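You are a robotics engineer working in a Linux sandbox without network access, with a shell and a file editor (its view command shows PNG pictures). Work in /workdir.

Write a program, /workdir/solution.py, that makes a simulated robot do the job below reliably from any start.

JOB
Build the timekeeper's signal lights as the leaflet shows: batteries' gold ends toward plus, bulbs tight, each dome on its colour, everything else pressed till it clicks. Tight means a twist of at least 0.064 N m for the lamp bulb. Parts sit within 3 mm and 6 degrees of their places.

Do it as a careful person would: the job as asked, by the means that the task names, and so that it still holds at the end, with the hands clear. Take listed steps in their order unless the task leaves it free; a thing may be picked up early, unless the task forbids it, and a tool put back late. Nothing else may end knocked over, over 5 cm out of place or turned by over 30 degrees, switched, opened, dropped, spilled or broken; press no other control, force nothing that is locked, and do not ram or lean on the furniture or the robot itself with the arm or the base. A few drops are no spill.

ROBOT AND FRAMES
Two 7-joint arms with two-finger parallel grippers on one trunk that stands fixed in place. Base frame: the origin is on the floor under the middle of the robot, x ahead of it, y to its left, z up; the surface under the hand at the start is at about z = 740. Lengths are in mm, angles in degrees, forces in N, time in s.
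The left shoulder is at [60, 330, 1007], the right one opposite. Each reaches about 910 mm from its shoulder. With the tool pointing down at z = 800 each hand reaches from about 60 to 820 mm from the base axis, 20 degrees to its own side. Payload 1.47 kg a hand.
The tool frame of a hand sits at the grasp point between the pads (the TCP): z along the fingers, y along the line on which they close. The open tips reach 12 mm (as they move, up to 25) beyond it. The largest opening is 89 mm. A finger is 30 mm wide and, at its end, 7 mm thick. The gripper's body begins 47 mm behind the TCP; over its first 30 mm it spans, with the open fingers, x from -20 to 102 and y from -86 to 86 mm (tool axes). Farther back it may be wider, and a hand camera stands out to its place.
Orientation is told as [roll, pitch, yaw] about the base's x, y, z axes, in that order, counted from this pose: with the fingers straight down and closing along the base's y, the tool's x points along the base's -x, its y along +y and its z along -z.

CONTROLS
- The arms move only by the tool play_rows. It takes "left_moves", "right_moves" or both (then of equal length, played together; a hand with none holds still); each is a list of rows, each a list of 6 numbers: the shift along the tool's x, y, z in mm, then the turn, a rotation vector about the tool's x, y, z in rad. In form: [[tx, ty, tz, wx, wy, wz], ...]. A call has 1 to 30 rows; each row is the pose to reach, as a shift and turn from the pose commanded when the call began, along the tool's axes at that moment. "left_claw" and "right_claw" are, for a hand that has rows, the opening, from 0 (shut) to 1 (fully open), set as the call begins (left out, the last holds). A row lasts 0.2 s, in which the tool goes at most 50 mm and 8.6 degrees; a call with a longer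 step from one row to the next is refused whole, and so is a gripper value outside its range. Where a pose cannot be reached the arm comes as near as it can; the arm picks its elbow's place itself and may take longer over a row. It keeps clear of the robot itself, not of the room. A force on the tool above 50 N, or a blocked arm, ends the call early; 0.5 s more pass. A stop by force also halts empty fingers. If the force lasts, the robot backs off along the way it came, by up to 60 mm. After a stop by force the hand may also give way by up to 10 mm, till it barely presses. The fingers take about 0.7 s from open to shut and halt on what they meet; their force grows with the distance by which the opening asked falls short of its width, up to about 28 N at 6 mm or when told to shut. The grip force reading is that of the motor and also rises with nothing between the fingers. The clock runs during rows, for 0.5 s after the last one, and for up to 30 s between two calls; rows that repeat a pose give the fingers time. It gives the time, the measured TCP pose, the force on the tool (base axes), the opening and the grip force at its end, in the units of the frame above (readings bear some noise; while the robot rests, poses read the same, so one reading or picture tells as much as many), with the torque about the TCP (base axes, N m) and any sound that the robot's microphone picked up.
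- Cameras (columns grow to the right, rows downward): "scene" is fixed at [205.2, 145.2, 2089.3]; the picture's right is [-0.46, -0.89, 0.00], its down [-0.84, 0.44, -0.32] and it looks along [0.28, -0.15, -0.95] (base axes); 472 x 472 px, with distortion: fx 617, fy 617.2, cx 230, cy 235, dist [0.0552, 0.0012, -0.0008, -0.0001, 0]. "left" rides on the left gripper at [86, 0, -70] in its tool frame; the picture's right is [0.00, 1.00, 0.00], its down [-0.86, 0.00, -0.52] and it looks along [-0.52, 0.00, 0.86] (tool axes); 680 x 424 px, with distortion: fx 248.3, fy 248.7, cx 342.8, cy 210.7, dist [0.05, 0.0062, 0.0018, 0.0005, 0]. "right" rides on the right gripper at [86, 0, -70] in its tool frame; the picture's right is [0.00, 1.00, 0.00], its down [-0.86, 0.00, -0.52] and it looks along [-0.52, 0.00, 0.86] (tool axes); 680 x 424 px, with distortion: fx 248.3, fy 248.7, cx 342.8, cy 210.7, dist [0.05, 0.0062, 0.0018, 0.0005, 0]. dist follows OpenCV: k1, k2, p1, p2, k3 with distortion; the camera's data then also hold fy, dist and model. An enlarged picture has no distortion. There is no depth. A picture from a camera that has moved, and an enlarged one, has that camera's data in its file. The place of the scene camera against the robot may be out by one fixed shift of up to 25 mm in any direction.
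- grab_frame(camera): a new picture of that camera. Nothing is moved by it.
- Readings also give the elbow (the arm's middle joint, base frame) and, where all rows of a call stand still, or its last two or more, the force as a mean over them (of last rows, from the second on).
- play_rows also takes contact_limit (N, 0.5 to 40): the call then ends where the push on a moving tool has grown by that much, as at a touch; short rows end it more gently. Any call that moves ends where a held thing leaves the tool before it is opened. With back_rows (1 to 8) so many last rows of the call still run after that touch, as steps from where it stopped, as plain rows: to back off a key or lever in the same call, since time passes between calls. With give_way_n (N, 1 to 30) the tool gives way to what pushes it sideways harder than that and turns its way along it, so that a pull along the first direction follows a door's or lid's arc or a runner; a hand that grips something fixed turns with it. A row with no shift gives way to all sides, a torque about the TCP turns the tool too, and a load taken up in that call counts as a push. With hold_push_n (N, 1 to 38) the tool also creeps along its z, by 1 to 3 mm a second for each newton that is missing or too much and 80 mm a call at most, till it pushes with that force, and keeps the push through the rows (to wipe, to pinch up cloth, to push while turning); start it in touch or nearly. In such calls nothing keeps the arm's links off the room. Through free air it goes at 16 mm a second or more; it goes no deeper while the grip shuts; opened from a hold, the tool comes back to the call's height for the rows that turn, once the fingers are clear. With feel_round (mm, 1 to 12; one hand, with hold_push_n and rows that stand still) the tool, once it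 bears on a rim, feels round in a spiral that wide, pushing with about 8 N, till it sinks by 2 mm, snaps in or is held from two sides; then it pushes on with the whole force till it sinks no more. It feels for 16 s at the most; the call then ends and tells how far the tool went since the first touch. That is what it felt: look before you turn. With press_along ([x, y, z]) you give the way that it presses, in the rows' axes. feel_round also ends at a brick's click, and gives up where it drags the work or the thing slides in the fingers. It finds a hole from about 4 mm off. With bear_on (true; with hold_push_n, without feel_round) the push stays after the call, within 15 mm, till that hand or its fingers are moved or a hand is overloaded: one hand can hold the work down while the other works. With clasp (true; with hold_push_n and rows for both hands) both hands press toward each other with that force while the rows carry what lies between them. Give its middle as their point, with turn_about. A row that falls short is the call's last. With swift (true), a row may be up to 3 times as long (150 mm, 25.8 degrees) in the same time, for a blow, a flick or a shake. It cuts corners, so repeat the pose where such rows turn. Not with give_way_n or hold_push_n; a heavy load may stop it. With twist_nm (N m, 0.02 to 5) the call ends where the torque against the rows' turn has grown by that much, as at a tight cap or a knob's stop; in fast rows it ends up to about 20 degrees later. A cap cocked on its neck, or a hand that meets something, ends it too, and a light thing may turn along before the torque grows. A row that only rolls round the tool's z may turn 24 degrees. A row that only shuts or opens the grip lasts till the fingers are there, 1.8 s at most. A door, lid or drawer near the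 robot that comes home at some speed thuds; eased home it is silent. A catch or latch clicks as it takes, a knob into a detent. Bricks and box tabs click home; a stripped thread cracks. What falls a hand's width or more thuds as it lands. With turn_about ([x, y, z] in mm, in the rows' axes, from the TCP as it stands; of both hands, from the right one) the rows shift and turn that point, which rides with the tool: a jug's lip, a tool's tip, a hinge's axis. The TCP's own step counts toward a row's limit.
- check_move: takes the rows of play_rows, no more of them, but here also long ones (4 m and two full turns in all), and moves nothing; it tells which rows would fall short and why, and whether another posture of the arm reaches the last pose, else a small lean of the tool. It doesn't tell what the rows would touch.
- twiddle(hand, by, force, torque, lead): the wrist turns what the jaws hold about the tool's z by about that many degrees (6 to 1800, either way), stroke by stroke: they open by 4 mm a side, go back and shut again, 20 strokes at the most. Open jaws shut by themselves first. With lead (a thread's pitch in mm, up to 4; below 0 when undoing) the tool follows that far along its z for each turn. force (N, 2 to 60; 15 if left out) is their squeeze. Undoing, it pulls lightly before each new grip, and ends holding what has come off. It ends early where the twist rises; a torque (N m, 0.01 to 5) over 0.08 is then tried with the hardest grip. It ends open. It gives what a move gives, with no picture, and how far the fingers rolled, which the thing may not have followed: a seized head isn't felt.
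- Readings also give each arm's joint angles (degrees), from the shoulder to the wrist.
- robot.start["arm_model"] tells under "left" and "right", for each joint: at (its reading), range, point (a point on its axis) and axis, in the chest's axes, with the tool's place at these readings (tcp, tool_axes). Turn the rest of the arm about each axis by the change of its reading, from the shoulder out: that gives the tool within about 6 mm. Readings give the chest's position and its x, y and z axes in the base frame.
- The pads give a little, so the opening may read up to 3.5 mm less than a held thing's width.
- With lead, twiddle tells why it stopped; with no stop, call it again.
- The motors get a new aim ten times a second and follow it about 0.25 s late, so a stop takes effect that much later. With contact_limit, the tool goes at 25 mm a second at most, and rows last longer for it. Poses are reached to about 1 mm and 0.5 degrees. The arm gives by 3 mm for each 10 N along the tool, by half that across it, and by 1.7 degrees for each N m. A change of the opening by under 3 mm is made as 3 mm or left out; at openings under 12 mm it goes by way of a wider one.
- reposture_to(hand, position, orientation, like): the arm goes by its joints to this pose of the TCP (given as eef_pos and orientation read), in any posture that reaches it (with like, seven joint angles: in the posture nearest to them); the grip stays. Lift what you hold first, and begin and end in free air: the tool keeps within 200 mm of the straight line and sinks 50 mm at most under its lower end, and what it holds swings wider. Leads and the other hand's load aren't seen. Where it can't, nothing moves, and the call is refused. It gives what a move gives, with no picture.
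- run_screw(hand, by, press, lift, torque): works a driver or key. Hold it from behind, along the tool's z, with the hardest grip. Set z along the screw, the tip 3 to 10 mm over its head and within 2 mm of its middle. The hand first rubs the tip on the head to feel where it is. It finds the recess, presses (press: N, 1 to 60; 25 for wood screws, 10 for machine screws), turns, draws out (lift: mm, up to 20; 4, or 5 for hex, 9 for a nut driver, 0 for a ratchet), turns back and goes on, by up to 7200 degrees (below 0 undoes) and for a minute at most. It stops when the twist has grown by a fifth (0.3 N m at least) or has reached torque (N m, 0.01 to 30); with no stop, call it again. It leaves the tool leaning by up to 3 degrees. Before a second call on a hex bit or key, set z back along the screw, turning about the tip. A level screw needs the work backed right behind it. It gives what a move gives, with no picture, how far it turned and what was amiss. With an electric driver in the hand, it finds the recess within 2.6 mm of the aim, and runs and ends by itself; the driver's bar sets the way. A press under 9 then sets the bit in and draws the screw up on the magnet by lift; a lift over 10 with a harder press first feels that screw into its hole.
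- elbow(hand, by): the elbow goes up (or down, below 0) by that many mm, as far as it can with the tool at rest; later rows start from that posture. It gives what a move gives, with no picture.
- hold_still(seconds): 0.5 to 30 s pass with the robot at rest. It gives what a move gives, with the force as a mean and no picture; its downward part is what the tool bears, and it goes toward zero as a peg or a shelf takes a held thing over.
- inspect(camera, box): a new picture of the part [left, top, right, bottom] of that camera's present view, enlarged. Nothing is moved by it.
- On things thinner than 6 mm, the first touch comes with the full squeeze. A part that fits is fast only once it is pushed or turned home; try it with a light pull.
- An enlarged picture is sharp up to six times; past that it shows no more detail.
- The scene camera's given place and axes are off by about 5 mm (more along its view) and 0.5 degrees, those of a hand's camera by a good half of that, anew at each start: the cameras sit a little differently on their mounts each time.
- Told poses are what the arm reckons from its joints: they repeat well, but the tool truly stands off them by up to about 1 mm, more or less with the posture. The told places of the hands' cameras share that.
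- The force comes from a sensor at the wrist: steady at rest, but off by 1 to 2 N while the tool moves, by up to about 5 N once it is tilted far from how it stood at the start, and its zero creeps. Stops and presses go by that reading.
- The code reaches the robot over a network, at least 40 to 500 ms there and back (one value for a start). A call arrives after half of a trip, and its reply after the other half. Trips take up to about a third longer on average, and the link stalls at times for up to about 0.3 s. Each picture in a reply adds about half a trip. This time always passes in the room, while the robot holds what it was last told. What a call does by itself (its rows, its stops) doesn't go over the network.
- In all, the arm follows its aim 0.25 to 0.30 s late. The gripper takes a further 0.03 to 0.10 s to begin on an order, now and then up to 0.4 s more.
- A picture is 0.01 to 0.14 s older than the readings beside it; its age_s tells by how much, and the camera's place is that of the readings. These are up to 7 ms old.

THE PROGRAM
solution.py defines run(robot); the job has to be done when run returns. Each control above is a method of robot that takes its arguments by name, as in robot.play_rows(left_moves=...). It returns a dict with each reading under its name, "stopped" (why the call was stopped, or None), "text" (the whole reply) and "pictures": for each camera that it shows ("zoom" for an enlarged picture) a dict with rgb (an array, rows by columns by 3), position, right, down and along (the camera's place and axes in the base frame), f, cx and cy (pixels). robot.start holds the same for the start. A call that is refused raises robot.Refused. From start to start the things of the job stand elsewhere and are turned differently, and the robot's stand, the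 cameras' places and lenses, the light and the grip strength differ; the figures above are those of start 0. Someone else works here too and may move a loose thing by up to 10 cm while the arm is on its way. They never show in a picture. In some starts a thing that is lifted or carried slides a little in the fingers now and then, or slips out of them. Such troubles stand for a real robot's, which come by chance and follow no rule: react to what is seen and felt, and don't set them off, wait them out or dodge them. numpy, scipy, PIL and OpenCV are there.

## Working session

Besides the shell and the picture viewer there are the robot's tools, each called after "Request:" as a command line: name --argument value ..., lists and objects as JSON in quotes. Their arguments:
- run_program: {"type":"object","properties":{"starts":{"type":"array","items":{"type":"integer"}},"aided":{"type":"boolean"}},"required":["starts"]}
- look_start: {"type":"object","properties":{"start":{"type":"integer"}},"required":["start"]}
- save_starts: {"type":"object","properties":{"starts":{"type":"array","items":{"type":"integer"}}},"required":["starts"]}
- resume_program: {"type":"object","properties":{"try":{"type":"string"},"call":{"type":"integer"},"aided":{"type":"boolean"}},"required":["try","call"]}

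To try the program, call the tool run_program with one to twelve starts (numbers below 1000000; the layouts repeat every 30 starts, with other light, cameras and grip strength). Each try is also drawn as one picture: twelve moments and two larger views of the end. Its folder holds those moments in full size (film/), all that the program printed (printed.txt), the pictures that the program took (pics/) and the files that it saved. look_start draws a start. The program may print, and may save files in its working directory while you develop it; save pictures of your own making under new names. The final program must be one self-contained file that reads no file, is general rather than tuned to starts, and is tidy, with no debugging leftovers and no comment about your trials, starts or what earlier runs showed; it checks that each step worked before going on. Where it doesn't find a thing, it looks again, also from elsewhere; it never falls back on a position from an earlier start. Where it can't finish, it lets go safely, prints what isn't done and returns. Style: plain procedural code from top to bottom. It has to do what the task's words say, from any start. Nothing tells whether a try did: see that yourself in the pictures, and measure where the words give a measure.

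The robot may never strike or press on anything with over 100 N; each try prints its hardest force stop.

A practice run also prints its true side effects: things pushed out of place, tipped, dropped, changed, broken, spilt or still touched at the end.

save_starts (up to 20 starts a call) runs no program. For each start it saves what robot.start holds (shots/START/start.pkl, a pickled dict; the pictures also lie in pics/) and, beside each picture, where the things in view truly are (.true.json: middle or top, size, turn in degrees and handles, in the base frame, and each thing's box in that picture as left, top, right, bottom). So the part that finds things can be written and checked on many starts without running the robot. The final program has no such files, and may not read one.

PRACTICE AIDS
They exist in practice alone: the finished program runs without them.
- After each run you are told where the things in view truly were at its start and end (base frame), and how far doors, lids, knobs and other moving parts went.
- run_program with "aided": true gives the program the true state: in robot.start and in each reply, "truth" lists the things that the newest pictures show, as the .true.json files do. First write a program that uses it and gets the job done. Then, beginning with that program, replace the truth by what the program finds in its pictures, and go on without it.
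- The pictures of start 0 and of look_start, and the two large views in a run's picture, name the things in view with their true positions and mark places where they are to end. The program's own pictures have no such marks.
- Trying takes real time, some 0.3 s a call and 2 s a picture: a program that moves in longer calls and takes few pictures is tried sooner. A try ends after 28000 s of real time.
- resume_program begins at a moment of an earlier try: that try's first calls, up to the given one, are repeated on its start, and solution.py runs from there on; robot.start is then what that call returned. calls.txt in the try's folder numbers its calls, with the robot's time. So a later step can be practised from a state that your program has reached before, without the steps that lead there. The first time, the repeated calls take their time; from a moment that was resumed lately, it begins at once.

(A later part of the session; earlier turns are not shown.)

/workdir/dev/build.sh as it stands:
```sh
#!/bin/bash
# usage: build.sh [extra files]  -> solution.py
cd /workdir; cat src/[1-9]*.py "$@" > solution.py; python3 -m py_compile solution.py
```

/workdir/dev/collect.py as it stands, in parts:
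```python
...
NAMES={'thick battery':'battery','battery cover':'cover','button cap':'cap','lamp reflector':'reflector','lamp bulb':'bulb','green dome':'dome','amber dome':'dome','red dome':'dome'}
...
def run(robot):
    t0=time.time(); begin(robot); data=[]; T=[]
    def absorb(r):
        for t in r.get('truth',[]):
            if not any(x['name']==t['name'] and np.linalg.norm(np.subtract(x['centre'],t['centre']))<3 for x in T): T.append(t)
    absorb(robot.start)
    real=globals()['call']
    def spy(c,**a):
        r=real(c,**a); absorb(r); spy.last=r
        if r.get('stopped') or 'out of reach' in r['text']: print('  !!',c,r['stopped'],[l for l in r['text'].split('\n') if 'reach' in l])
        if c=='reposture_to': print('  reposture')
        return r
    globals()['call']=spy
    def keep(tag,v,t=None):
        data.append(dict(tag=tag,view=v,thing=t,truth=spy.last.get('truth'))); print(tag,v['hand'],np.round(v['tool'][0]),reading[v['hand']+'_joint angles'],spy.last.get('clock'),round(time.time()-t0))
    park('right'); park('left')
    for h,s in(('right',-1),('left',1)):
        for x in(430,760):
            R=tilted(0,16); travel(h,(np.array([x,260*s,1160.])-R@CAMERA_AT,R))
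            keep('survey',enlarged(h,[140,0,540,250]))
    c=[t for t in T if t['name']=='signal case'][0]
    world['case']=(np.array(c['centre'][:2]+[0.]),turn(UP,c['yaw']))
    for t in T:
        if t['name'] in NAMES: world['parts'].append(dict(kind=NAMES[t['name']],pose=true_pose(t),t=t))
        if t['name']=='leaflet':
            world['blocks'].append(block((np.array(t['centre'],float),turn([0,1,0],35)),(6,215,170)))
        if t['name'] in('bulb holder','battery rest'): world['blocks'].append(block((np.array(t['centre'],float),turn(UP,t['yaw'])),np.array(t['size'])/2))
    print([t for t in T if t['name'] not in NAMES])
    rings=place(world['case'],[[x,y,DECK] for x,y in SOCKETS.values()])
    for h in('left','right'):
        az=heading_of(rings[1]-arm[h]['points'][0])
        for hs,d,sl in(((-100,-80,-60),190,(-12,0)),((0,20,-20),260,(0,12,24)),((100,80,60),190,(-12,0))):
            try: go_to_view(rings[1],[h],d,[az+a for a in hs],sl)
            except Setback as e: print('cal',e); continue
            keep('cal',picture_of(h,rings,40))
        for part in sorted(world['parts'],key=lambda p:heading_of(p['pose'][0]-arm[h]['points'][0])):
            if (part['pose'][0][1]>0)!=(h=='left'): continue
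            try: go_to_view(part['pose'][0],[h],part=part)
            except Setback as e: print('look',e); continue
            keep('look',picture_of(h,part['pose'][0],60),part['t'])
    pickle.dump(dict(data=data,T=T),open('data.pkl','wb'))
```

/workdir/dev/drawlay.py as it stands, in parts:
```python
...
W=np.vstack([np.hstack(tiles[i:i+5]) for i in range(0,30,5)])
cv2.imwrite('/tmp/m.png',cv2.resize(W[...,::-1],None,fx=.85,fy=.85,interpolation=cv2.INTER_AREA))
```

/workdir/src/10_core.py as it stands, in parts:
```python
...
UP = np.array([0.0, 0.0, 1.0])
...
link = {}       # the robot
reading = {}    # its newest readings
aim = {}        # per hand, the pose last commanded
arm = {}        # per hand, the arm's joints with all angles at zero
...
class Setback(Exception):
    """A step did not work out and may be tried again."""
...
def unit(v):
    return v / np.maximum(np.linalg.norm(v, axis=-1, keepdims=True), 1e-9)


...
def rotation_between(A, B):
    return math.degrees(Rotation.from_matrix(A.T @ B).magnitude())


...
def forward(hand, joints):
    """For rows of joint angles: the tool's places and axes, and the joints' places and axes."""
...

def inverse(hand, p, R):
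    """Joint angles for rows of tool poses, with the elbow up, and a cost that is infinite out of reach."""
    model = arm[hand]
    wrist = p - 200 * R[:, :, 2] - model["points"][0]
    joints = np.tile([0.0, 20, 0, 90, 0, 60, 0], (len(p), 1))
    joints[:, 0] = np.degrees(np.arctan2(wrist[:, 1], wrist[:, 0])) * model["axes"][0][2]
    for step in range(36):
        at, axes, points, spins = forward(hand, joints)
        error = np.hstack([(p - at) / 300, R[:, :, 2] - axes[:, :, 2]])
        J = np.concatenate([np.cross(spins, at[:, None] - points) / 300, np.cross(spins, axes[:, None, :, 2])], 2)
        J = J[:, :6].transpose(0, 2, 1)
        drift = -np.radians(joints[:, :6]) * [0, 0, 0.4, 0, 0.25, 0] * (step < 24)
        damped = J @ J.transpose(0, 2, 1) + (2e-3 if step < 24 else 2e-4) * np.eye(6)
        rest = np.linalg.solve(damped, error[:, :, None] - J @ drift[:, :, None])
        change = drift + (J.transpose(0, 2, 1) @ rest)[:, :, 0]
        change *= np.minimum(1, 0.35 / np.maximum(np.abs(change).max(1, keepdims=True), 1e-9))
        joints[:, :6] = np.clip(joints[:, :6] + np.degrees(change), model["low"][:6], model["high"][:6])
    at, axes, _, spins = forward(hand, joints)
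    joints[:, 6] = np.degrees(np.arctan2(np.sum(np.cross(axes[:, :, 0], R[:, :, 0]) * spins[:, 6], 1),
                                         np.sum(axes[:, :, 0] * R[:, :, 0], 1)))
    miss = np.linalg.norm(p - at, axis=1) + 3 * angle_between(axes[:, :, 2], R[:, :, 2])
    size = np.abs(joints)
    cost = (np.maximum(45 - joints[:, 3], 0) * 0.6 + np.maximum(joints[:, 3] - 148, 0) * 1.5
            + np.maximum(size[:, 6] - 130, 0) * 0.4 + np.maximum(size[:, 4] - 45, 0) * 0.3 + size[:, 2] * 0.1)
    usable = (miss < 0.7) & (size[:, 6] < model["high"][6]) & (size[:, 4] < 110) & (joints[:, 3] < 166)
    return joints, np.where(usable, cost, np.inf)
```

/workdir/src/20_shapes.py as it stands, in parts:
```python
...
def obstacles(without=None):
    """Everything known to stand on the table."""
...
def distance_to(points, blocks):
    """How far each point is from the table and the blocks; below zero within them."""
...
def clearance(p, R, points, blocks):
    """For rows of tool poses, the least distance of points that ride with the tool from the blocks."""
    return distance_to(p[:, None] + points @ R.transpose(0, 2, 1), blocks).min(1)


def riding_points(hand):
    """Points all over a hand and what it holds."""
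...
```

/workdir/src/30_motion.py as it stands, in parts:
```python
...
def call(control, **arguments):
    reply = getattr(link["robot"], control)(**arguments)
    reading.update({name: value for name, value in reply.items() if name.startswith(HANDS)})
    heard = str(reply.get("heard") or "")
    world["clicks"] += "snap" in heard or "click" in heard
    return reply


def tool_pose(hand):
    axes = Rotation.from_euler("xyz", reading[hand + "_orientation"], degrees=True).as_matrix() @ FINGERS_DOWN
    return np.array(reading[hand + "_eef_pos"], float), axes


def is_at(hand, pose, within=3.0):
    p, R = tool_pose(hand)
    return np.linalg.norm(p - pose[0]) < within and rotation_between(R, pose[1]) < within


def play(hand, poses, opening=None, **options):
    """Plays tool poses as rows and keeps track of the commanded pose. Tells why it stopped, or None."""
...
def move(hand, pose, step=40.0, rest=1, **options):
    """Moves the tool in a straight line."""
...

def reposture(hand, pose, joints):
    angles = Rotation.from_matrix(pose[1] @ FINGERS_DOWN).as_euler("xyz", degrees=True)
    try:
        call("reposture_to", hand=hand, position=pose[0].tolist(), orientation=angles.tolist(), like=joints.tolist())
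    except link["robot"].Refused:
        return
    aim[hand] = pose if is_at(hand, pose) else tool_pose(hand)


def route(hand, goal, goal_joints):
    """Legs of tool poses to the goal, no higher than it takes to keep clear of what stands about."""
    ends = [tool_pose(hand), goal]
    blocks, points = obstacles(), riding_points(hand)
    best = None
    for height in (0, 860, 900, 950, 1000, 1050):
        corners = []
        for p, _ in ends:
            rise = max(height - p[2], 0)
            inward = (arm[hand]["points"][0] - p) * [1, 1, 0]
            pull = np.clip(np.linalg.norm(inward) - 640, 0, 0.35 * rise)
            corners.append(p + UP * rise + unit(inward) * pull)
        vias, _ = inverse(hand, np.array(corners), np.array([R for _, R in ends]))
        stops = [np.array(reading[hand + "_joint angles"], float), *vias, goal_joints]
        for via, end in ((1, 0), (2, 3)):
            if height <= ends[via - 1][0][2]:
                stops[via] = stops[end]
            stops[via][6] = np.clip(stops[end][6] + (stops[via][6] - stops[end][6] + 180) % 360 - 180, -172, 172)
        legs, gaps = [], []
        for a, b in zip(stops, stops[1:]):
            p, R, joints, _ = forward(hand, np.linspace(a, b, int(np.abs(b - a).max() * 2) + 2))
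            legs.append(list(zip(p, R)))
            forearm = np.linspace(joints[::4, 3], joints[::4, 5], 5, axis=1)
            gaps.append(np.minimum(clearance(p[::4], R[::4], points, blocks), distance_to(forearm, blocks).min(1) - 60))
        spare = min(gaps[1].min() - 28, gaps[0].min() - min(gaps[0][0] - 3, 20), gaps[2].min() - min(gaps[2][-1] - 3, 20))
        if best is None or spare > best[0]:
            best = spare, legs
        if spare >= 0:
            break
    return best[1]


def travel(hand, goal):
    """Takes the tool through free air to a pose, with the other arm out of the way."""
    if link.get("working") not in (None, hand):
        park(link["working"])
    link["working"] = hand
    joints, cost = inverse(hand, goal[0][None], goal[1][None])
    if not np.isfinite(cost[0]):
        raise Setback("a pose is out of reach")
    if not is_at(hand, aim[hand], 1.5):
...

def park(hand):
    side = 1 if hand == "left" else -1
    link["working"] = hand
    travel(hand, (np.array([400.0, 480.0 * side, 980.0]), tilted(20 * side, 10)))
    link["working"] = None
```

Request:
run_program --starts '[1,11]' --aided true

```text
start 1: the program ran to its end; ended at 105 s after 79 calls; force stops 0; side effects: none; picture: runs/014_start1/film.png
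truly, at the start (base frame, mm): signal case middle [593.0, -37.0, 769.0], turned 176.0 degrees; lamp reflector middle [506.0, -322.0, 748.0], turned 177.0 degrees; lamp reflector middle [354.0, -168.0, 748.0], turned 118.0 degrees; lamp reflector middle [573.0, -413.0, 748.0], turned 38.0 degrees; thick battery middle [657.0, 126.0, 755.0], turned -72.0 degrees; thick battery middle [393.0, -2.0, 753.0], turned -27.0 degrees; battery cover middle [781.0, 193.0, 756.0], turned -81.0 degrees; lamp bulb middle [423.0, -329.0, 752.0], turned -61.0 degrees; lamp bulb middle [487.0, -170.0, 752.0], turned -40.0 degrees; lamp bulb middle [629.0, -281.0, 752.0], turned -156.0 degrees; green dome middle [792.0, 19.0, 767.0], turned -10.0 degrees; amber dome middle [789.0, -289.0, 767.0], turned 44.0 degrees; red dome middle [669.0, 342.0, 767.0], turned -47.0 degrees; button cap middle [461.0, 178.0, 750.0], turned 120.0 degrees; bulb holder middle [633.0, -207.0, 750.0], turned -90.0 degrees; battery rest middle [609.0, 186.0, 745.0], turned -101.0 degrees
truly, at the end (base frame, mm): signal case middle [593.0, -37.0, 769.0], turned 176.0 degrees; lamp reflector middle [506.0, -322.0, 748.0], turned 177.0 degrees; lamp reflector middle [354.0, -168.0, 748.0], turned 118.0 degrees; lamp reflector middle [573.0, -413.0, 748.0], turned 38.0 degrees; thick battery middle [657.0, 126.0, 755.0], turned -72.0 degrees; thick battery middle [393.0, -2.0, 753.0], turned -27.0 degrees; battery cover middle [781.0, 193.0, 756.0], turned -81.0 degrees; lamp bulb middle [423.0, -329.0, 752.0], turned -61.0 degrees; lamp bulb middle [487.0, -170.0, 752.0], turned -40.0 degrees; lamp bulb middle [629.0, -281.0, 752.0], turned -156.0 degrees; green dome middle [792.0, 19.0, 767.0],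 turned -10.0 degrees; amber dome middle [789.0, -289.0, 767.0], turned 44.0 degrees; red dome middle [669.0, 342.0, 767.0], turned -47.0 degrees; button cap middle [461.0, 178.0, 750.0], turned 120.0 degrees; bulb holder middle [633.0, -207.0, 750.0], turned -90.0 degrees; blue club t-shirt middle [488.0, 684.0, 781.0], its own corners (two of the hem, then the upper outer ends) [[352.0, 728.0, 742.0], [488.0, 702.0, 741.0], [402.0, 607.0, 743.0], [418.0, 763.0, 741.0]], the middle of its top edge [628.0, 675.0, 749.0], 13% lying open
] None 15
survey left [ 366.  260. 1069.] [15.0, -46.2, 0.6, 142.8, -4.2, 67.8, 16.5] None 19
survey left [ 697.  260. 1070.] [9.9, 20.0, -4.0, 79.2, -0.2, 65.0, 6.4] None 22
[{'name': 'signal case', 'centre': [593.0, -37.0, 769.0], 'size': [260.0, 156.0, 58.0], 'yaw': 176.0, 'tilt': 0, 'foot_top_z': [740.0, 798.0]}, {'name': 'bulb holder', 'centre': [633.0, -207.0, 750.0], 'size': [50.0, 170.0, 20.0], 'yaw': -90.0, 'tilt': 0, 'foot_top_z': [740.0, 760.0]}, {'name': 'battery rest', 'centre': [609.0, 186.0, 745.0], 'size': [60.0, 116.0, 10.0], 'yaw': -101.0, 'tilt': 0, 'foot_top_z': [740.0, 750.0]}, {'name': 'blue club t-shirt', 'centre': [488.0, 684.0, 781.0], 'corners': [[474.0, 571.0, 769.0], [629.0, 682.0, 742.0], [493.0, 803.0, 747.0], [348.0, 726.0, 753.0]], 'top_z': 881.0, 'own_corners': [[352.0, 728.0, 742.0], [488.0, 702.0, 741.0], [402.0, 607.0, 743.0], [418.0, 763.0, 741.0]], 'lies_open': 0.13, 'neck': [628.0, 675.0, 749.0]}]
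cal left [598. -13. 874.] [10.4, 34.6, 21.4, 90.5, 7.6, 50.1, -73.8] None 25
cal left [559. -22. 944.] [21.3, 16.7, 13.1, 106.1, 6.1, 40.1, -27.8] None 27
cal left [537. -94. 874.] [54.5, 33.3, -9.7, 90.1, -16.2, 51.3, 79.1] None 31
look left [734.  20. 872.] [28.1, 48.6, -2.0, 66.8, -9.5, 48.0, 32.5] None 33
look left [432. 128. 856.] [51.7, 2.9, -15.4, 134.3, -24.8, 48.1, 113.9] None 36
look left [607.  97. 861.] [38.7, 24.5, -12.7, 107.4, -17.1, 39.5, 69.9] None 38
look left [730. 165. 862.] [25.3, 40.7, -10.8, 81.8, -9.7, 45.5, 54.0] None 40
look left [639. 292. 873.] [28.9, 23.9, -22.2, 106.8, -12.7, 44.6, 77.5] None 42
cal right [542. -39. 874.] [28.3, 20.1, 9.2, 109.5, -29.0, 48.0, 89.9] None 48
cal right [532. -78. 944.] [16.2, 3.0, 14.1, 123.5, -14.2, 36.8, 34.5] None 51
cal right [ 587. -130.  874.] [-6.2, 21.3, 23.6, 110.6, 14.1, 44.2, -80.1] None 54
look right [ 544. -463.  854.] [-31.5, 13.6, 10.1, 121.9, 24.1, 44.6, -99.1] None 57
look right [ 423. -387.  857.] [-30.3, -5.2, 12.3, 142.3, 24.8, 51.5, -125.2] None 59
look right [ 506. -380.  854.] [-27.4, 8.9, 13.7, 127.0, 21.2, 51.0, -118.1] None 61
look right [ 759. -339.  873.] [-11.1, 45.8, 8.6, 69.8, 13.1, 57.3, -71.9] None 64
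look right [ 658. -332.  858.] [-19.3, 41.5, 19.2, 77.9, 3.4, 73.0, -124.8] None 66
look right [ 516. -220.  857.] [-16.8, 14.8, 24.3, 119.2, 13.9, 55.7, -121.8] None 69
look right [ 384. -218.  853.] [-15.7, -9.6, 25.1, 146.5, 27.6, 52.9, -129.9] None 72
look right [422. -52. 858.] [-3.9, 8.1, 34.7, 129.5, 20.8, 45.6, -104.6] None 74

start 11: the program ran to its end; ended at 114 s after 80 calls; force stops 0; side effects: none; picture: runs/014_start11/film.png
truly, at the start (base frame, mm): signal case middle [638.0, 43.0, 769.0], turned -91.0 degrees; lamp reflector middle [615.0, -300.0, 748.0], turned 66.0 degrees; lamp reflector middle [709.0, -345.0, 748.0], turned -39.0 degrees; lamp reflector middle [791.0, -86.0, 748.0], turned 129.0 degrees; thick battery middle [544.0, 321.0, 753.0], turned 180.0 degrees; thick battery middle [791.0, 116.0, 753.0], turned 170.0 degrees; battery cover middle [761.0, 315.0, 756.0], turned -27.0 degrees; lamp bulb middle [490.0, -145.0, 752.0], turned 115.0 degrees; lamp bulb middle [382.0, -97.0, 752.0], turned -19.0 degrees; lamp bulb middle [501.0, 118.0, 752.0], turned -89.0 degrees; green dome middle [782.0, -182.0, 767.0], turned 130.0 degrees; amber dome middle [400.0, 18.0, 767.0], turned 64.0 degrees; red dome middle [624.0, 436.0, 767.0], turned 161.0 degrees; button cap middle [470.0, 206.0, 750.0], turned 76.0 degrees; battery rest middle [609.0, 260.0, 745.0], turned -71.0 degrees; bulb holder middle [633.0, -157.0, 750.0], turned -90.0 degrees
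truly, at the end (base frame, mm): signal case middle [638.0, 43.0, 769.0], turned -91.0 degrees; lamp reflector middle [615.0, -300.0, 748.0], turned 66.0 degrees; lamp reflector middle [709.0, -345.0, 748.0], turned -39.0 degrees; lamp reflector middle [791.0, -86.0, 748.0], turned 129.0 degrees; thick battery middle [544.0, 321.0, 753.0], turned 180.0 degrees; thick battery middle [791.0, 116.0, 753.0], turned 170.0 degrees; battery cover middle [761.0, 315.0, 756.0], turned -27.0 degrees; lamp bulb middle [490.0, -145.0, 752.0], turned 115.0 degrees; lamp bulb middle [382.0, -97.0, 752.0], turned -19.0 degrees; lamp bulb middle [501.0, 118.0, 752.0], turned -89.0 degrees; green dome middle [782.0, -182.0, 767.0], turned 130.0 degrees; amber dome middle [400.0, 18.0, 767.0], turned 64.0 degrees; red dome middle [624.0, 436.0, 767.0], turned 161.0 degrees; button cap middle [470.0, 206.0, 750.0], turned 76.0 degrees; bulb holder middle [633.0, -157.0, 750.0], turned -90.0 degrees; blue club t-shirt middle [488.0, 734.0, 781.0], its own corners (two of the hem, then the upper outer ends) [[352.0, 778.0, 742.0], [488.0, 752.0, 741.0], [402.0, 657.0, 743.0], [418.0, 813.0, 741.0]], the middle of its top edge [628.0, 725.0, 749.0], 13% lying open
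, -1.9, 79.3, -1.3, 64.9, 7.1] None 24
[{'name': 'signal case', 'centre': [638.0, 43.0, 769.0], 'size': [260.0, 156.0, 58.0], 'yaw': -91.0, 'tilt': 0, 'foot_top_z': [740.0, 798.0]}, {'name': 'battery rest', 'centre': [609.0, 260.0, 745.0], 'size': [60.0, 116.0, 10.0], 'yaw': -71.0, 'tilt': 0, 'foot_top_z': [740.0, 750.0]}, {'name': 'bulb holder', 'centre': [633.0, -157.0, 750.0], 'size': [50.0, 170.0, 20.0], 'yaw': -90.0, 'tilt': 0, 'foot_top_z': [740.0, 760.0]}, {'name': 'blue club t-shirt', 'centre': [488.0, 734.0, 781.0], 'corners': [[474.0, 621.0, 769.0], [629.0, 732.0, 742.0], [493.0, 853.0, 747.0], [348.0, 776.0, 753.0]], 'top_z': 881.0, 'own_corners': [[352.0, 778.0, 742.0], [488.0, 752.0, 741.0], [402.0, 657.0, 743.0], [418.0, 813.0, 741.0]], 'lies_open': 0.13, 'neck': [628.0, 725.0, 749.0]}, {'name': 'leaflet', 'centre': [942.0, 33.0, 873.0], 'size': [420.0, 193.0, 265.0], 'yaw': -90.0, 'tilt': 0, 'foot_top_z': [740.0, 1005.0]}]
cal left [668. 101. 874.] [-0.4, 36.8, 20.8, 86.8, 6.9, 51.5, -73.3] None 27
cal left [632.  84. 944.] [10.7, 19.0, 11.8, 102.7, 5.4, 41.3, -27.3] None 29
cal left [625.   9. 874.] [43.8, 35.9, -11.9, 86.3, -13.7, 52.4, 77.3] None 32
look left [371. -33. 872.] [66.1, 14.6, -10.3, 115.0, -16.5, 60.4, 125.5] None 35
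look left [472.  67. 858.] [55.2, 14.6, -16.3, 119.1, -18.7, 51.8, 111.6] None 37
look left [441. 155. 855.] [51.8, 1.4, -19.4, 136.3, -26.0, 46.4, 111.2] None 40
look left [741.  87. 859.] [31.5, 50.1, -12.8, 66.0, -7.0, 53.6, 57.6] None 43
look left [732. 265. 862.] [25.7, 43.6, -21.5, 77.8, -4.2, 54.4, 72.9] None 45
look left [544. 263. 858.] [44.5, 17.3, -31.2, 117.8, -12.4, 52.7, 112.2] None 48
look left [624. 378. 873.] [29.3, 27.5, -32.1, 103.0, -6.1, 53.2, 93.9] None 50
cal right [621.  71. 874.] [33.8, 44.7, 10.8, 70.9, -29.4, 61.4, 83.4] None 57
cal right [616.  32. 944.] [16.8, 28.2, 22.6, 90.7, -25.0, 47.6, 38.4] None 59
cal right [674. -15. 874.] [-5.8, 53.1, 45.4, 71.5, -20.2, 59.0, -58.7] None 62
look right [ 710. -403.  854.] [-38.3, 55.1, 44.1, 68.1, -17.0, 70.2, -92.2] None 65
look right [ 644. -350.  854.] [-42.5, 50.3, 51.8, 81.1, -21.7, 74.7, -112.0] None 67
look right [ 753. -232.  873.] [-21.0, 49.9, 38.3, 73.7, -15.5, 53.2, -48.8] None 70
look right [ 762. -136.  854.] [-9.1, 55.1, 35.3, 66.7, -17.5, 51.8, -41.0] None 73
look right [ 520. -195.  858.] [-50.7, 31.5, 65.7, 117.7, -12.5, 55.2, -99.4] None 76
look right [ 411. -147.  858.] [-74.7, 19.6, 94.5, 139.3, -0.9, 45.9, -98.8] None 78
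```

```bash
cd /workdir; ls runs | tail -3; cut -c1-600 runs/*_start1/printed.txt; ls runs/*_start1
```

```text
013_start0
014_start1
014_start11
survey right [ 367. -260. 1069.] [24.8, -46.2, -6.1, 142.4, -10.6, 68.7, 22.6] None 12
survey right [ 696. -260. 1069.] [17.5, 20.2, -13.5, 79.8, 3.5, 64.5, 4.2] None 15
survey left [ 366.  260. 1069.] [15.0, -46.2, 0.6, 142.8, -4.2, 67.8, 16.5] None 19
survey left [ 697.  260. 1070.] [9.9, 20.0, -4.0, 79.2, -0.2, 65.0, 6.4] None 22
[{'name': 'signal case', 'centre': [593.0, -37.0, 769.0], 'size': [260.0, 156.0, 58.0], 'yaw': 176.0, 'tilt': 0, 'foot_top_z': [740.0, 798.0]}, {'name': 'bulb holder', 'centre': [633.0, -207.0, 750.0], 'size': [50.0, 170.0, 20.0], 'yaw': -90.0, 'tilt': 0, 'foot_top_z': [740.0, 760.0]}, {'name': 'battery rest', 'centre': [609.0, 186.0, 745.0], 'size': [60.0, 116.0, 10.0], 'yaw': -101.0, 'tilt': 0, 'foot_top_z': [740.0, 750.0]}, {'name': 'blue club t-shirt', 'centre': [488.0, 684.0, 781.0], 'corners': [[474.0, 571.0, 769.0], [629.0, 682.0, 742.0], [493.0, 803.0, 747.0], [348.0, 726.0, 753.0]], '
cal left [598. -13. 874.] [10.4, 34.6, 21.4, 90.5, 7.6, 50.1, -73.8] None 25
cal left [559. -22. 944.] [21.3, 16.7, 13.1, 106.1, 6.1, 40.1, -27.8] None 27
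cal left [537. -94. 874.] [54.5, 33.3, -9.7, 90.1, -16.2, 51.3, 79.1] None 31
look left [734.  20. 872.] [28.1, 48.6, -2.0, 66.8, -9.5, 48.0, 32.5] None 33
look left [432. 128. 856.] [51.7, 2.9, -15.4, 134.3, -24.8, 48.1, 113.9] None 36
look left [607.  97. 861.] [38.7, 24.5, -12.7, 107.4, -17.1, 39.5, 69.9] None 38
look left [730. 165. 862.] [25.3, 40.7, -10.8, 81.8, -9.7, 45.5, 54.0] None 40
look left [639. 292. 873.] [28.9, 23.9, -22.2, 106.8, -12.7, 44.6, 77.5] None 42
cal right [542. -39. 874.] [28.3, 20.1, 9.2, 109.5, -29.0, 48.0, 89.9] None 48
cal right [532. -78. 944.] [16.2, 3.0, 14.1, 123.5, -14.2, 36.8, 34.5] None 51
cal right [ 587. -130.  874.] [-6.2, 21.3, 23.6, 110.6, 14.1, 44.2, -80.1] None 54
look right [ 544. -463.  854.] [-31.5, 13.6, 10.1, 121.9, 24.1, 44.6, -99.1] None 57
look right [ 423. -387.  857.] [-30.3, -5.2, 12.3, 142.3, 24.8, 51.5, -125.2] None 59
look right [ 506. -380.  854.] [-27.4, 8.9, 13.7, 127.0, 21.2, 51.0, -118.1] None 61
look right [ 759. -339.  873.] [-11.1, 45.8, 8.6, 69.8, 13.1, 57.3, -71.9] None 64
look right [ 658. -332.  858.] [-19.3, 41.5, 19.2, 77.9, 3.4, 73.0, -124.8] None 66
look right [ 516. -220.  857.] [-16.8, 14.8, 24.3, 119.2, 13.9, 55.7, -121.8] None 69
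look right [ 384. -218.  853.] [-15.7, -9.6, 25.1, 146.5, 27.6, 52.9, -129.9] None 72
look right [422. -52. 858.] [-3.9, 8.1, 34.7, 129.5, 20.8, 45.6, -104.6] None 74
calls.txt
data.pkl
film
film.png
pics
printed.txt
solution.py
```

```bash
cd /workdir; cat > dev/ds.py <<'E'
import pickle,glob,re,numpy as np,cv2
def load(s):
    f=sorted(glob.glob(f'/workdir/runs/*_start{s}/data.pkl'))[-1]
    return pickle.load(open(f,'rb'))
def starts(): return sorted({int(re.search(r'start(\d+)',f).group(1)) for f in glob.glob('/workdir/runs/*/data.pkl')})
def sheet(ims,cols,scale=1,out='/tmp/m.png',labels=None):
    h=max(i.shape[0] for i in ims); w=max(i.shape[1] for i in ims)
    W=np.zeros((h*((len(ims)+cols-1)//cols),w*cols,3),np.uint8)
    for k,i in enumerate(ims):
        if i.ndim==2: i=np.dstack([i]*3)
        i=np.ascontiguousarray(i).copy()
        if labels: cv2.putText(i,str(labels[k]),(3,int(14/min(scale,1))),0,0.45/min(scale,1),(255,255,0),max(1,int(1/scale)))
        W[k//cols*h:k//cols*h+i.shape[0],k%cols*w:k%cols*w+i.shape[1]]=i
    cv2.imwrite(out,cv2.resize(W[...,::-1],None,fx=scale,fy=scale,interpolation=cv2.INTER_AREA))
E
python3 - <<'E'
import sys; sys.path.insert(0,'/workdir/dev')
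from ds import *
D=[load(s) for s in(1,11)]
sheet([x['view']['rgb'] for d in D for x in d['data'] if x['tag']=='survey'],2,out='/tmp/m1.png')
sheet([x['view']['rgb'] for d in D for x in d['data'] if x['tag']!='survey'],6,.48,out='/tmp/m2.png')
v=D[0]['data'][5]['view']; print(v['f'],v['centre'],v['rgb'].shape,v['told'][1].T@v['tool'][1])
E
```

```text
608.4 [346.8 344.4] (423, 680, 3) [[-9.77434920e-04  1.00006643e+00 -1.28598881e-04]
 [-8.56062520e-01 -9.03135751e-04 -5.16881220e-01]
 [-5.16893187e-01 -3.95939115e-04  8.56026365e-01]]
```

View /tmp/m1.png

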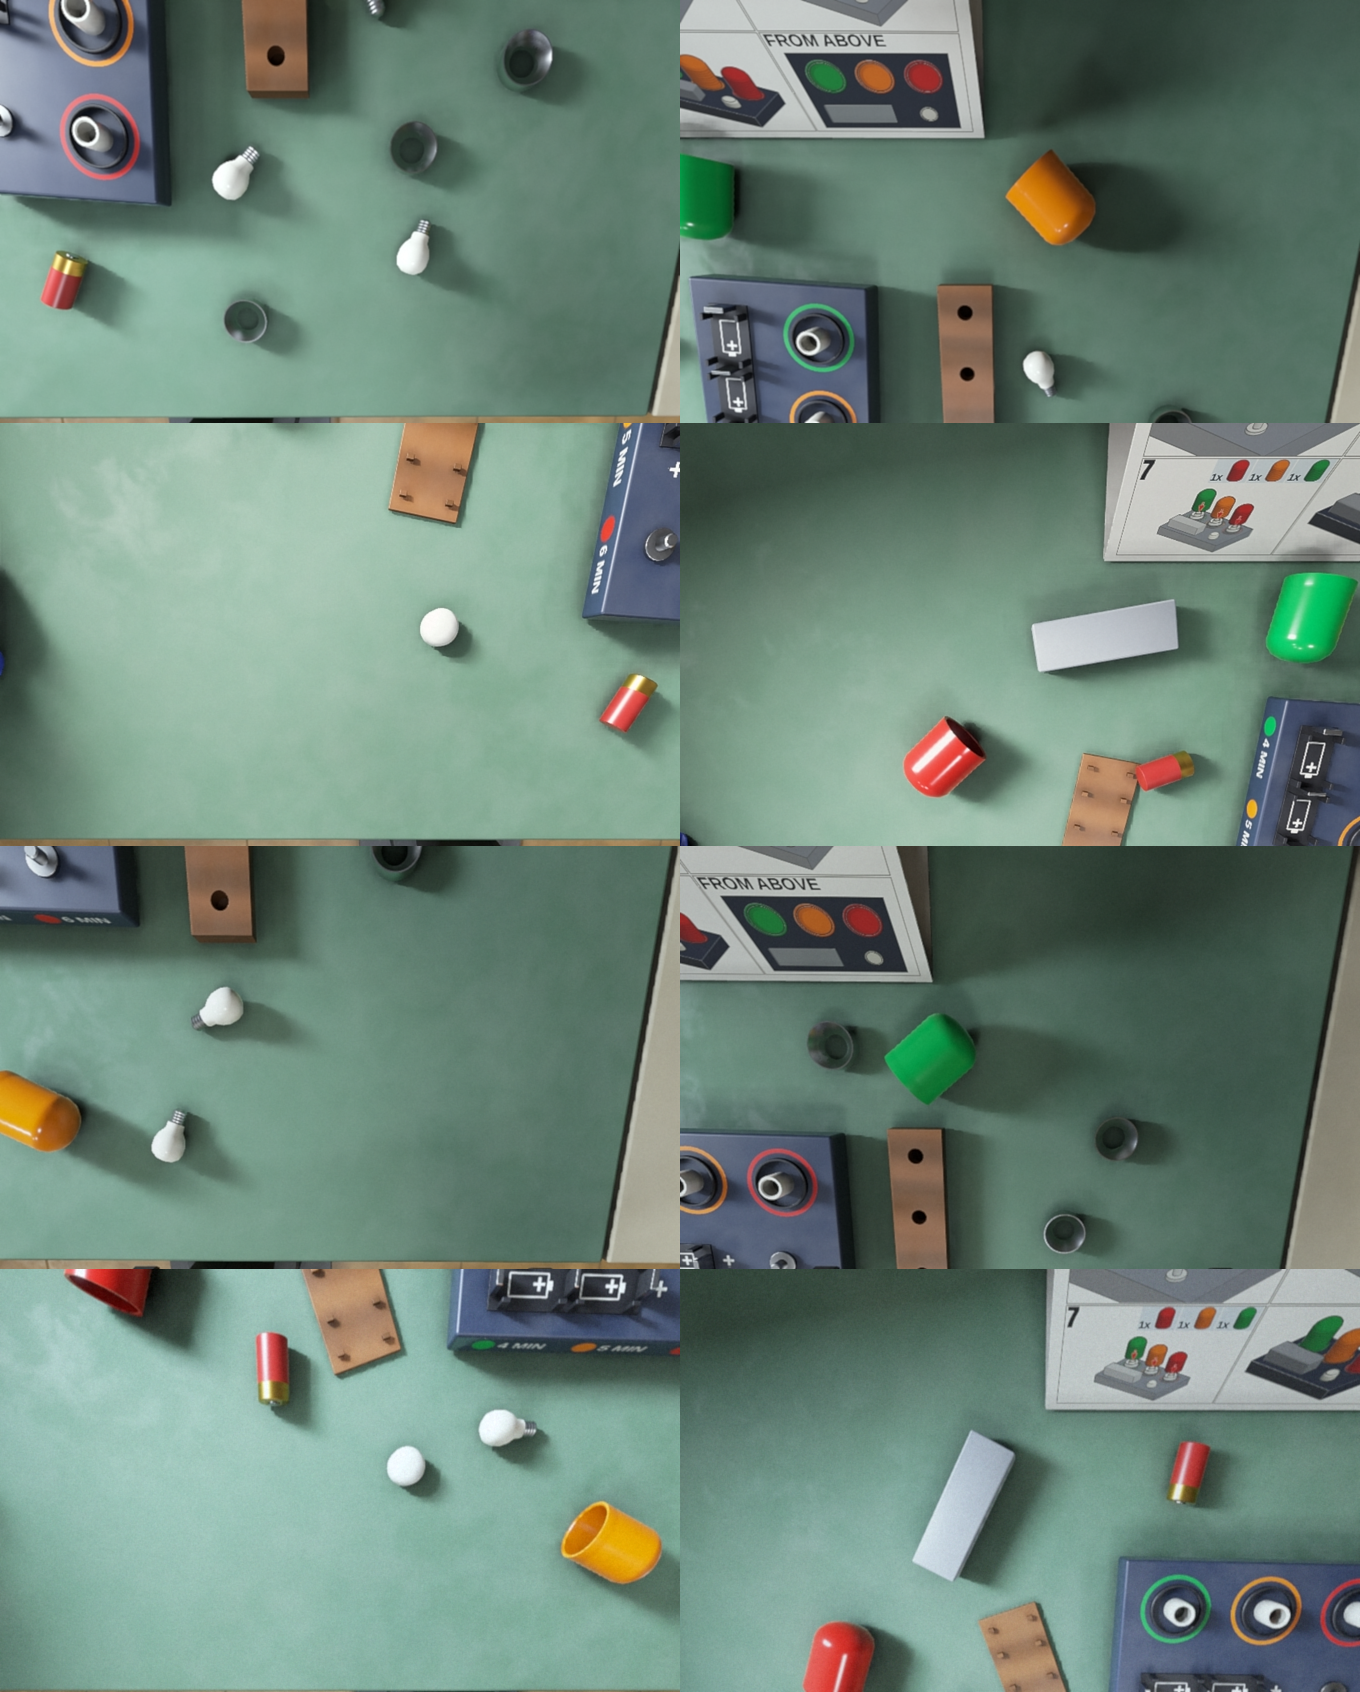

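View /tmp/m2.png

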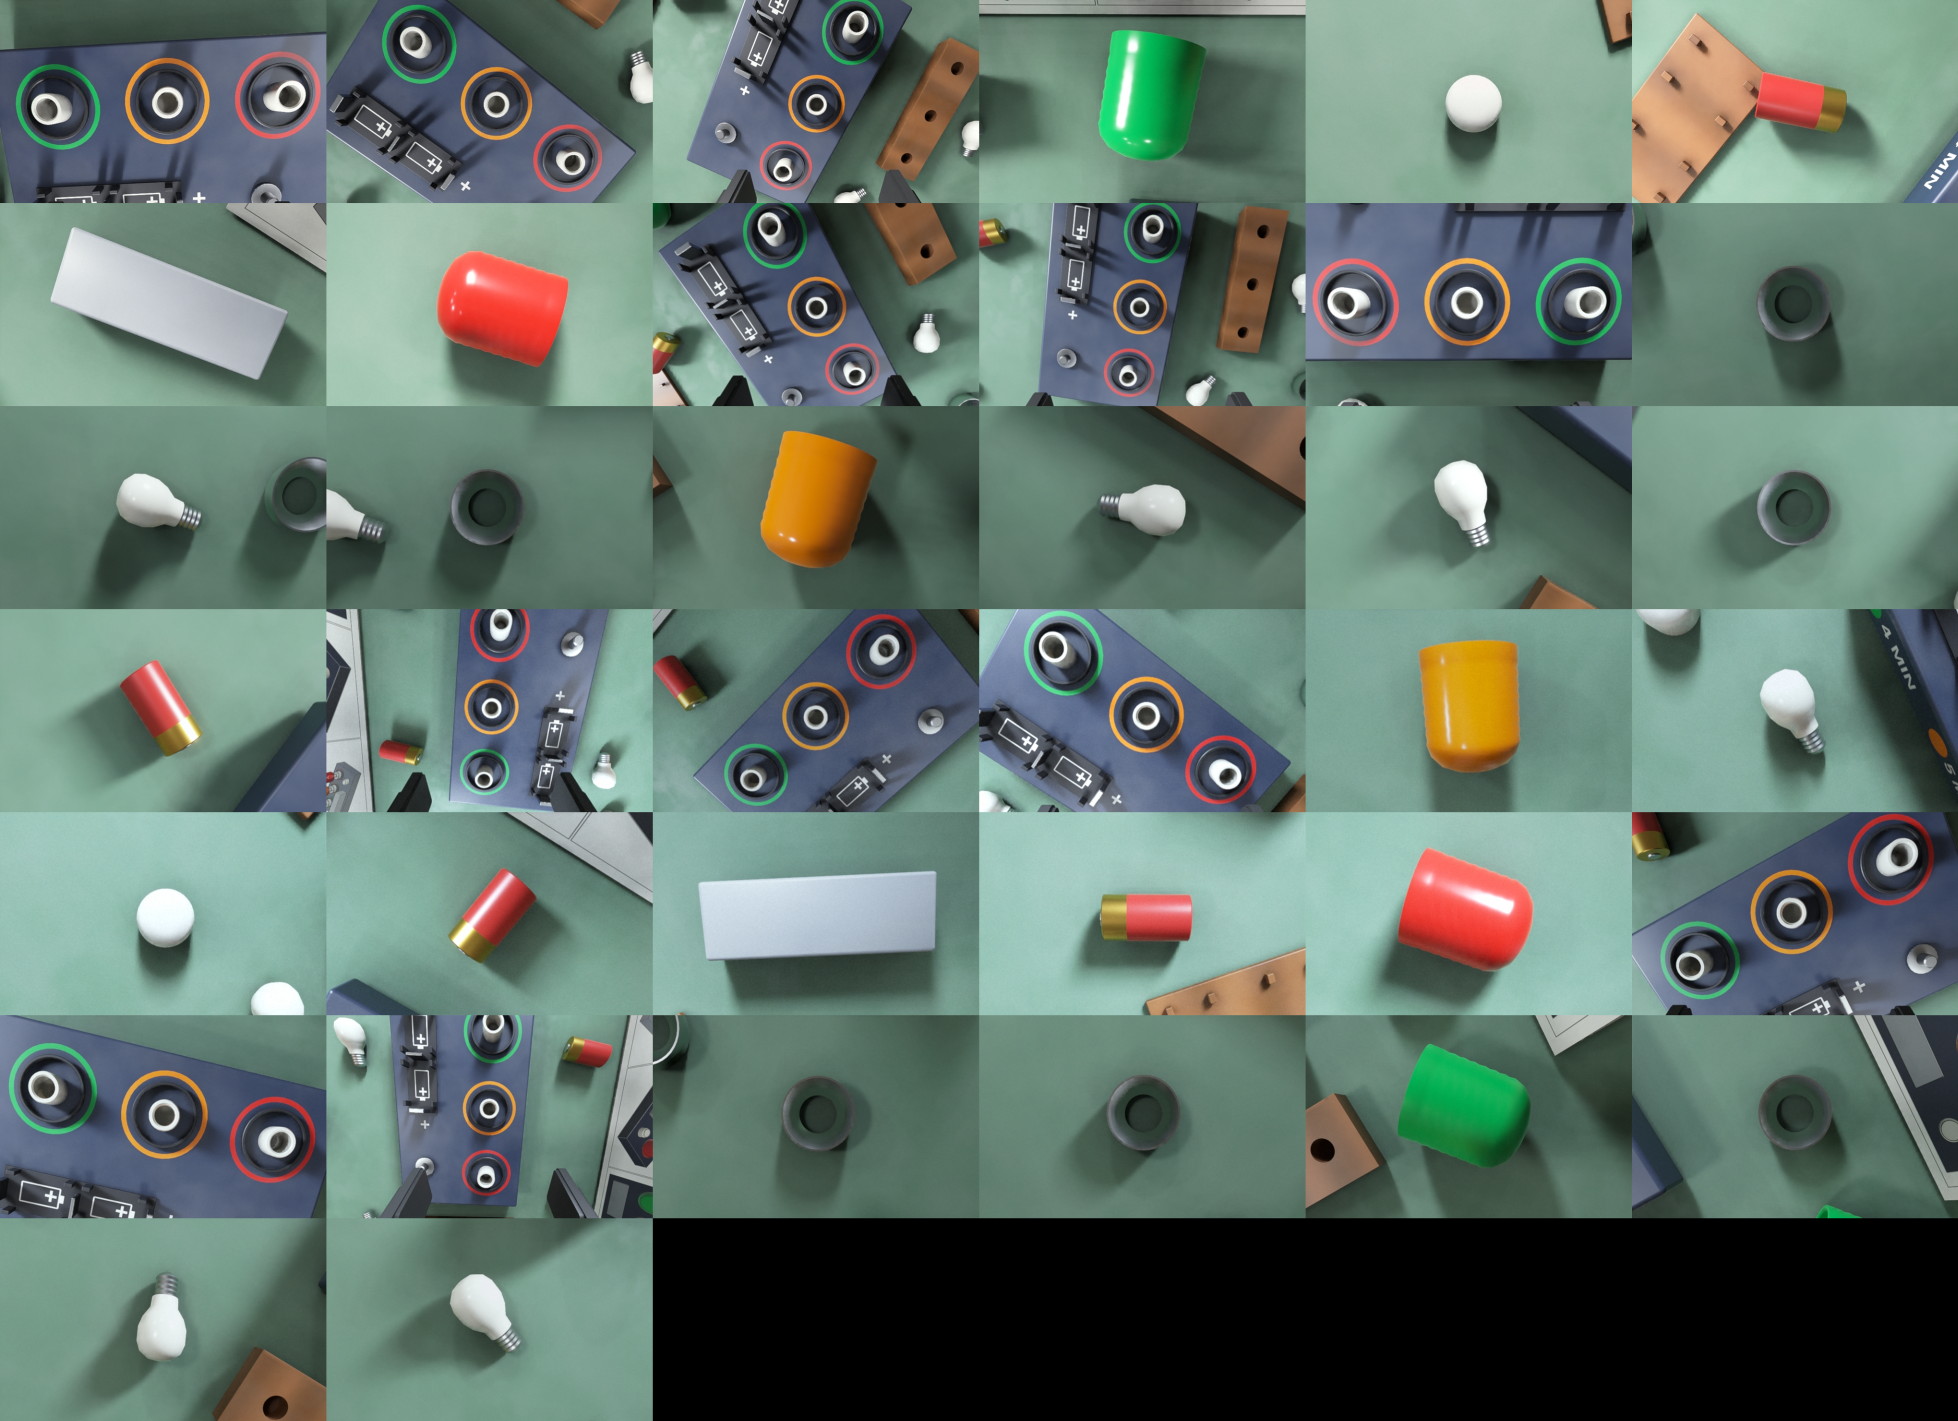

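```bash
cd /workdir; python3 - <<'E'
s=open('src/30_motion.py').read()
a=s.index('def route('); b=s.index('def park(')
s=s[:a]+'''def route(hand, goal, goal_joints):
    """Three legs of joint angles (up, across, down), no higher than it takes to keep clear of what stands about."""
    ends = [tool_pose(hand), goal]
    blocks, points = obstacles(), riding_points(hand)
    best = None
    for height in (0, 860, 900, 950, 1000, 1050):
        stops = [np.array(reading[hand + "_joint angles"], float)] * 2 + [goal_joints] * 2
        for via, (p, R) in enumerate(ends, 1):
            if height > p[2]:
                inward = (arm[hand]["points"][0] - p) * [1, 1, 0]
                pull = np.clip(np.linalg.norm(inward) - 640, 0, 0.35 * (height - p[2]))
                above = p + UP * (height - p[2]) + unit(inward) * pull
                roll = stops[via][6]
                stops[via] = inverse(hand, above[None], R[None], stops[via])[0][0]
                stops[via][6] = np.clip(roll + (stops[via][6] - roll + 180) % 360 - 180, -172, 172)
        legs = [np.linspace(a, b, int(np.abs(b - a).max() * 2) + 1) for a, b in zip(stops, stops[1:])]
        gaps = []
        for leg in legs:
            p, R, joints, _ = forward(hand, np.vstack([leg[::4], leg[-1]]))
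            forearm = np.linspace(joints[:, 3], joints[:, 5], 5, axis=1)
            gaps.append(np.minimum(clearance(p, R, points, blocks), distance_to(forearm, blocks).min(1) - 60))
        spare = min(gaps[0].min() - min(gaps[0][0] - 3, 20), gaps[1].min() - 26, gaps[2].min() - min(gaps[2][-1] - 3, 20))
        if best is None or spare > best[0]:
            best = spare, legs
        if spare >= 0:
            break
    return best[1]


def follow(hand, poses):
    """Plays a dense path of tool poses in the longest rows allowed."""
    rows = [aim[hand]]
    for pose, following in zip(poses, poses[1:]):
        if np.linalg.norm(following[0] - rows[-1][0]) > 44 or rotation_between(following[1], rows[-1][1]) > 7.8:
            rows.append(pose)
    rows = rows[1:] + poses[-1:] * 2
    for first in range(0, len(rows), 21):
        batch = rows[first:first + 21]
        stopped = play(hand, batch)
        if stopped:
            raise Setback("the arm stopped on its way: " + stopped)
        if not is_at(hand, batch[-1], 10):
            aim[hand] = tool_pose(hand)
            if not reposture(hand, batch[-1], inverse(hand, batch[-1][0][None], batch[-1][1][None])[0][0]):
                raise Setback("the arm fell short on its way")


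def travel(hand, goal):
    """Takes the tool through free air to a pose, with the other arm out of the way."""
    if link["working"] not in (None, hand):
        park(link["working"])
    link["working"] = hand
    joints, cost = inverse(hand, goal[0][None], goal[1][None])
    if not np.isfinite(cost[0]):
        raise Setback("a pose is out of reach")
    if not is_at(hand, aim[hand], 1.5):
        aim[hand] = tool_pose(hand)
    legs = route(hand, goal, joints[0])
    for number, leg in enumerate(legs):
        if len(leg) < 3:
            continue
        p, R, _, _ = forward(hand, leg)
        poses = list(zip(p, R))
        if number == 2 or (number == 1 and len(legs[2]) < 3):
            poses[-1] = goal
        off_line = np.linalg.norm(np.cross(p - p[0], unit(p[-1] - p[0])), axis=1).max()
        plain = off_line < 150 and p[:, 2].min() > min(p[0, 2], p[-1, 2]) - 35
        if not (number == 1 and plain and reposture(hand, poses[-1], leg[-1])):
            follow(hand, poses)
    if aim[hand] is not goal or not is_at(hand, goal, 1.0):
        move(hand, goal)


'''+s[b:]
s=s.replace('''    try:
        call("reposture_to", hand=hand, position=pose[0].tolist(), orientation=angles.tolist(), like=joints.tolist())
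    except link["robot"].Refused:
        return
    aim[hand] = pose if is_at(hand, pose) else tool_pose(hand)
''','''    try:
        reply = call("reposture_to", hand=hand, position=pose[0].tolist(), orientation=angles.tolist(),
                     like=joints.tolist())
    except link["robot"].Refused:
        return False
    aim[hand] = pose
    if reply["stopped"] or not is_at(hand, pose, 10):
        aim[hand] = tool_pose(hand)
        raise Setback("the arm stopped on its way: %s" % reply["stopped"])
    return True
''').replace('def reposture(hand, pose, joints):\n','def reposture(hand, pose, joints):\n    """Goes to a pose by the joints. Tells whether the robot found a way."""\n')
open('src/30_motion.py','w').write(s)
s=open('src/10_core.py').read()
s=s.replace('def inverse(hand, p, R):','def inverse(hand, p, R, like=None):')
s=s.replace('''model["axes"][0][2]
''','''model["axes"][0][2]
    if like is not None:
        joints[:, :6] = like[:6]
''')
s=s.replace("[0, 0, 0.4, 0, 0.25, 0] * (step < 24)","[0, 0, 0.4, 0, 0.25, 0] * (step < 24 and like is None)")
open('src/10_core.py','w').write(s)
s=open('dev/collect.py').read()
s=s.replace("for x in(430,760):","for x in(420,590,760):").replace("260*s,1160.","230*s,1160.").replace("[140,0,540,250]","[124,0,560,272]")
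s=s.replace("        if c=='reposture_to': print('  reposture')\n","")
s=s.replace("""print(tag,v['hand'],np.round(v['tool'][0]),reading[v['hand']+'_joint angles'],spy.last.get('clock'),round(time.time()-t0))""","""LOG.append('%s %s %s %s %s'%(tag,v['hand'],np.round(v['tool'][0]),reading[v['hand']+'_joint angles'],round(time.time()-t0)))""")
s=s.replace("data=[];","data=[]; LOG=[];").replace("    print([t for t in T if t['name'] not in NAMES])\n","").replace("pickle.dump(dict(data=data,T=T)","pickle.dump(dict(data=data,T=T,LOG=LOG)")
open('dev/collect.py','w').write(s)
E
dev/build.sh dev/collect.py
```

```text
(no output)
```

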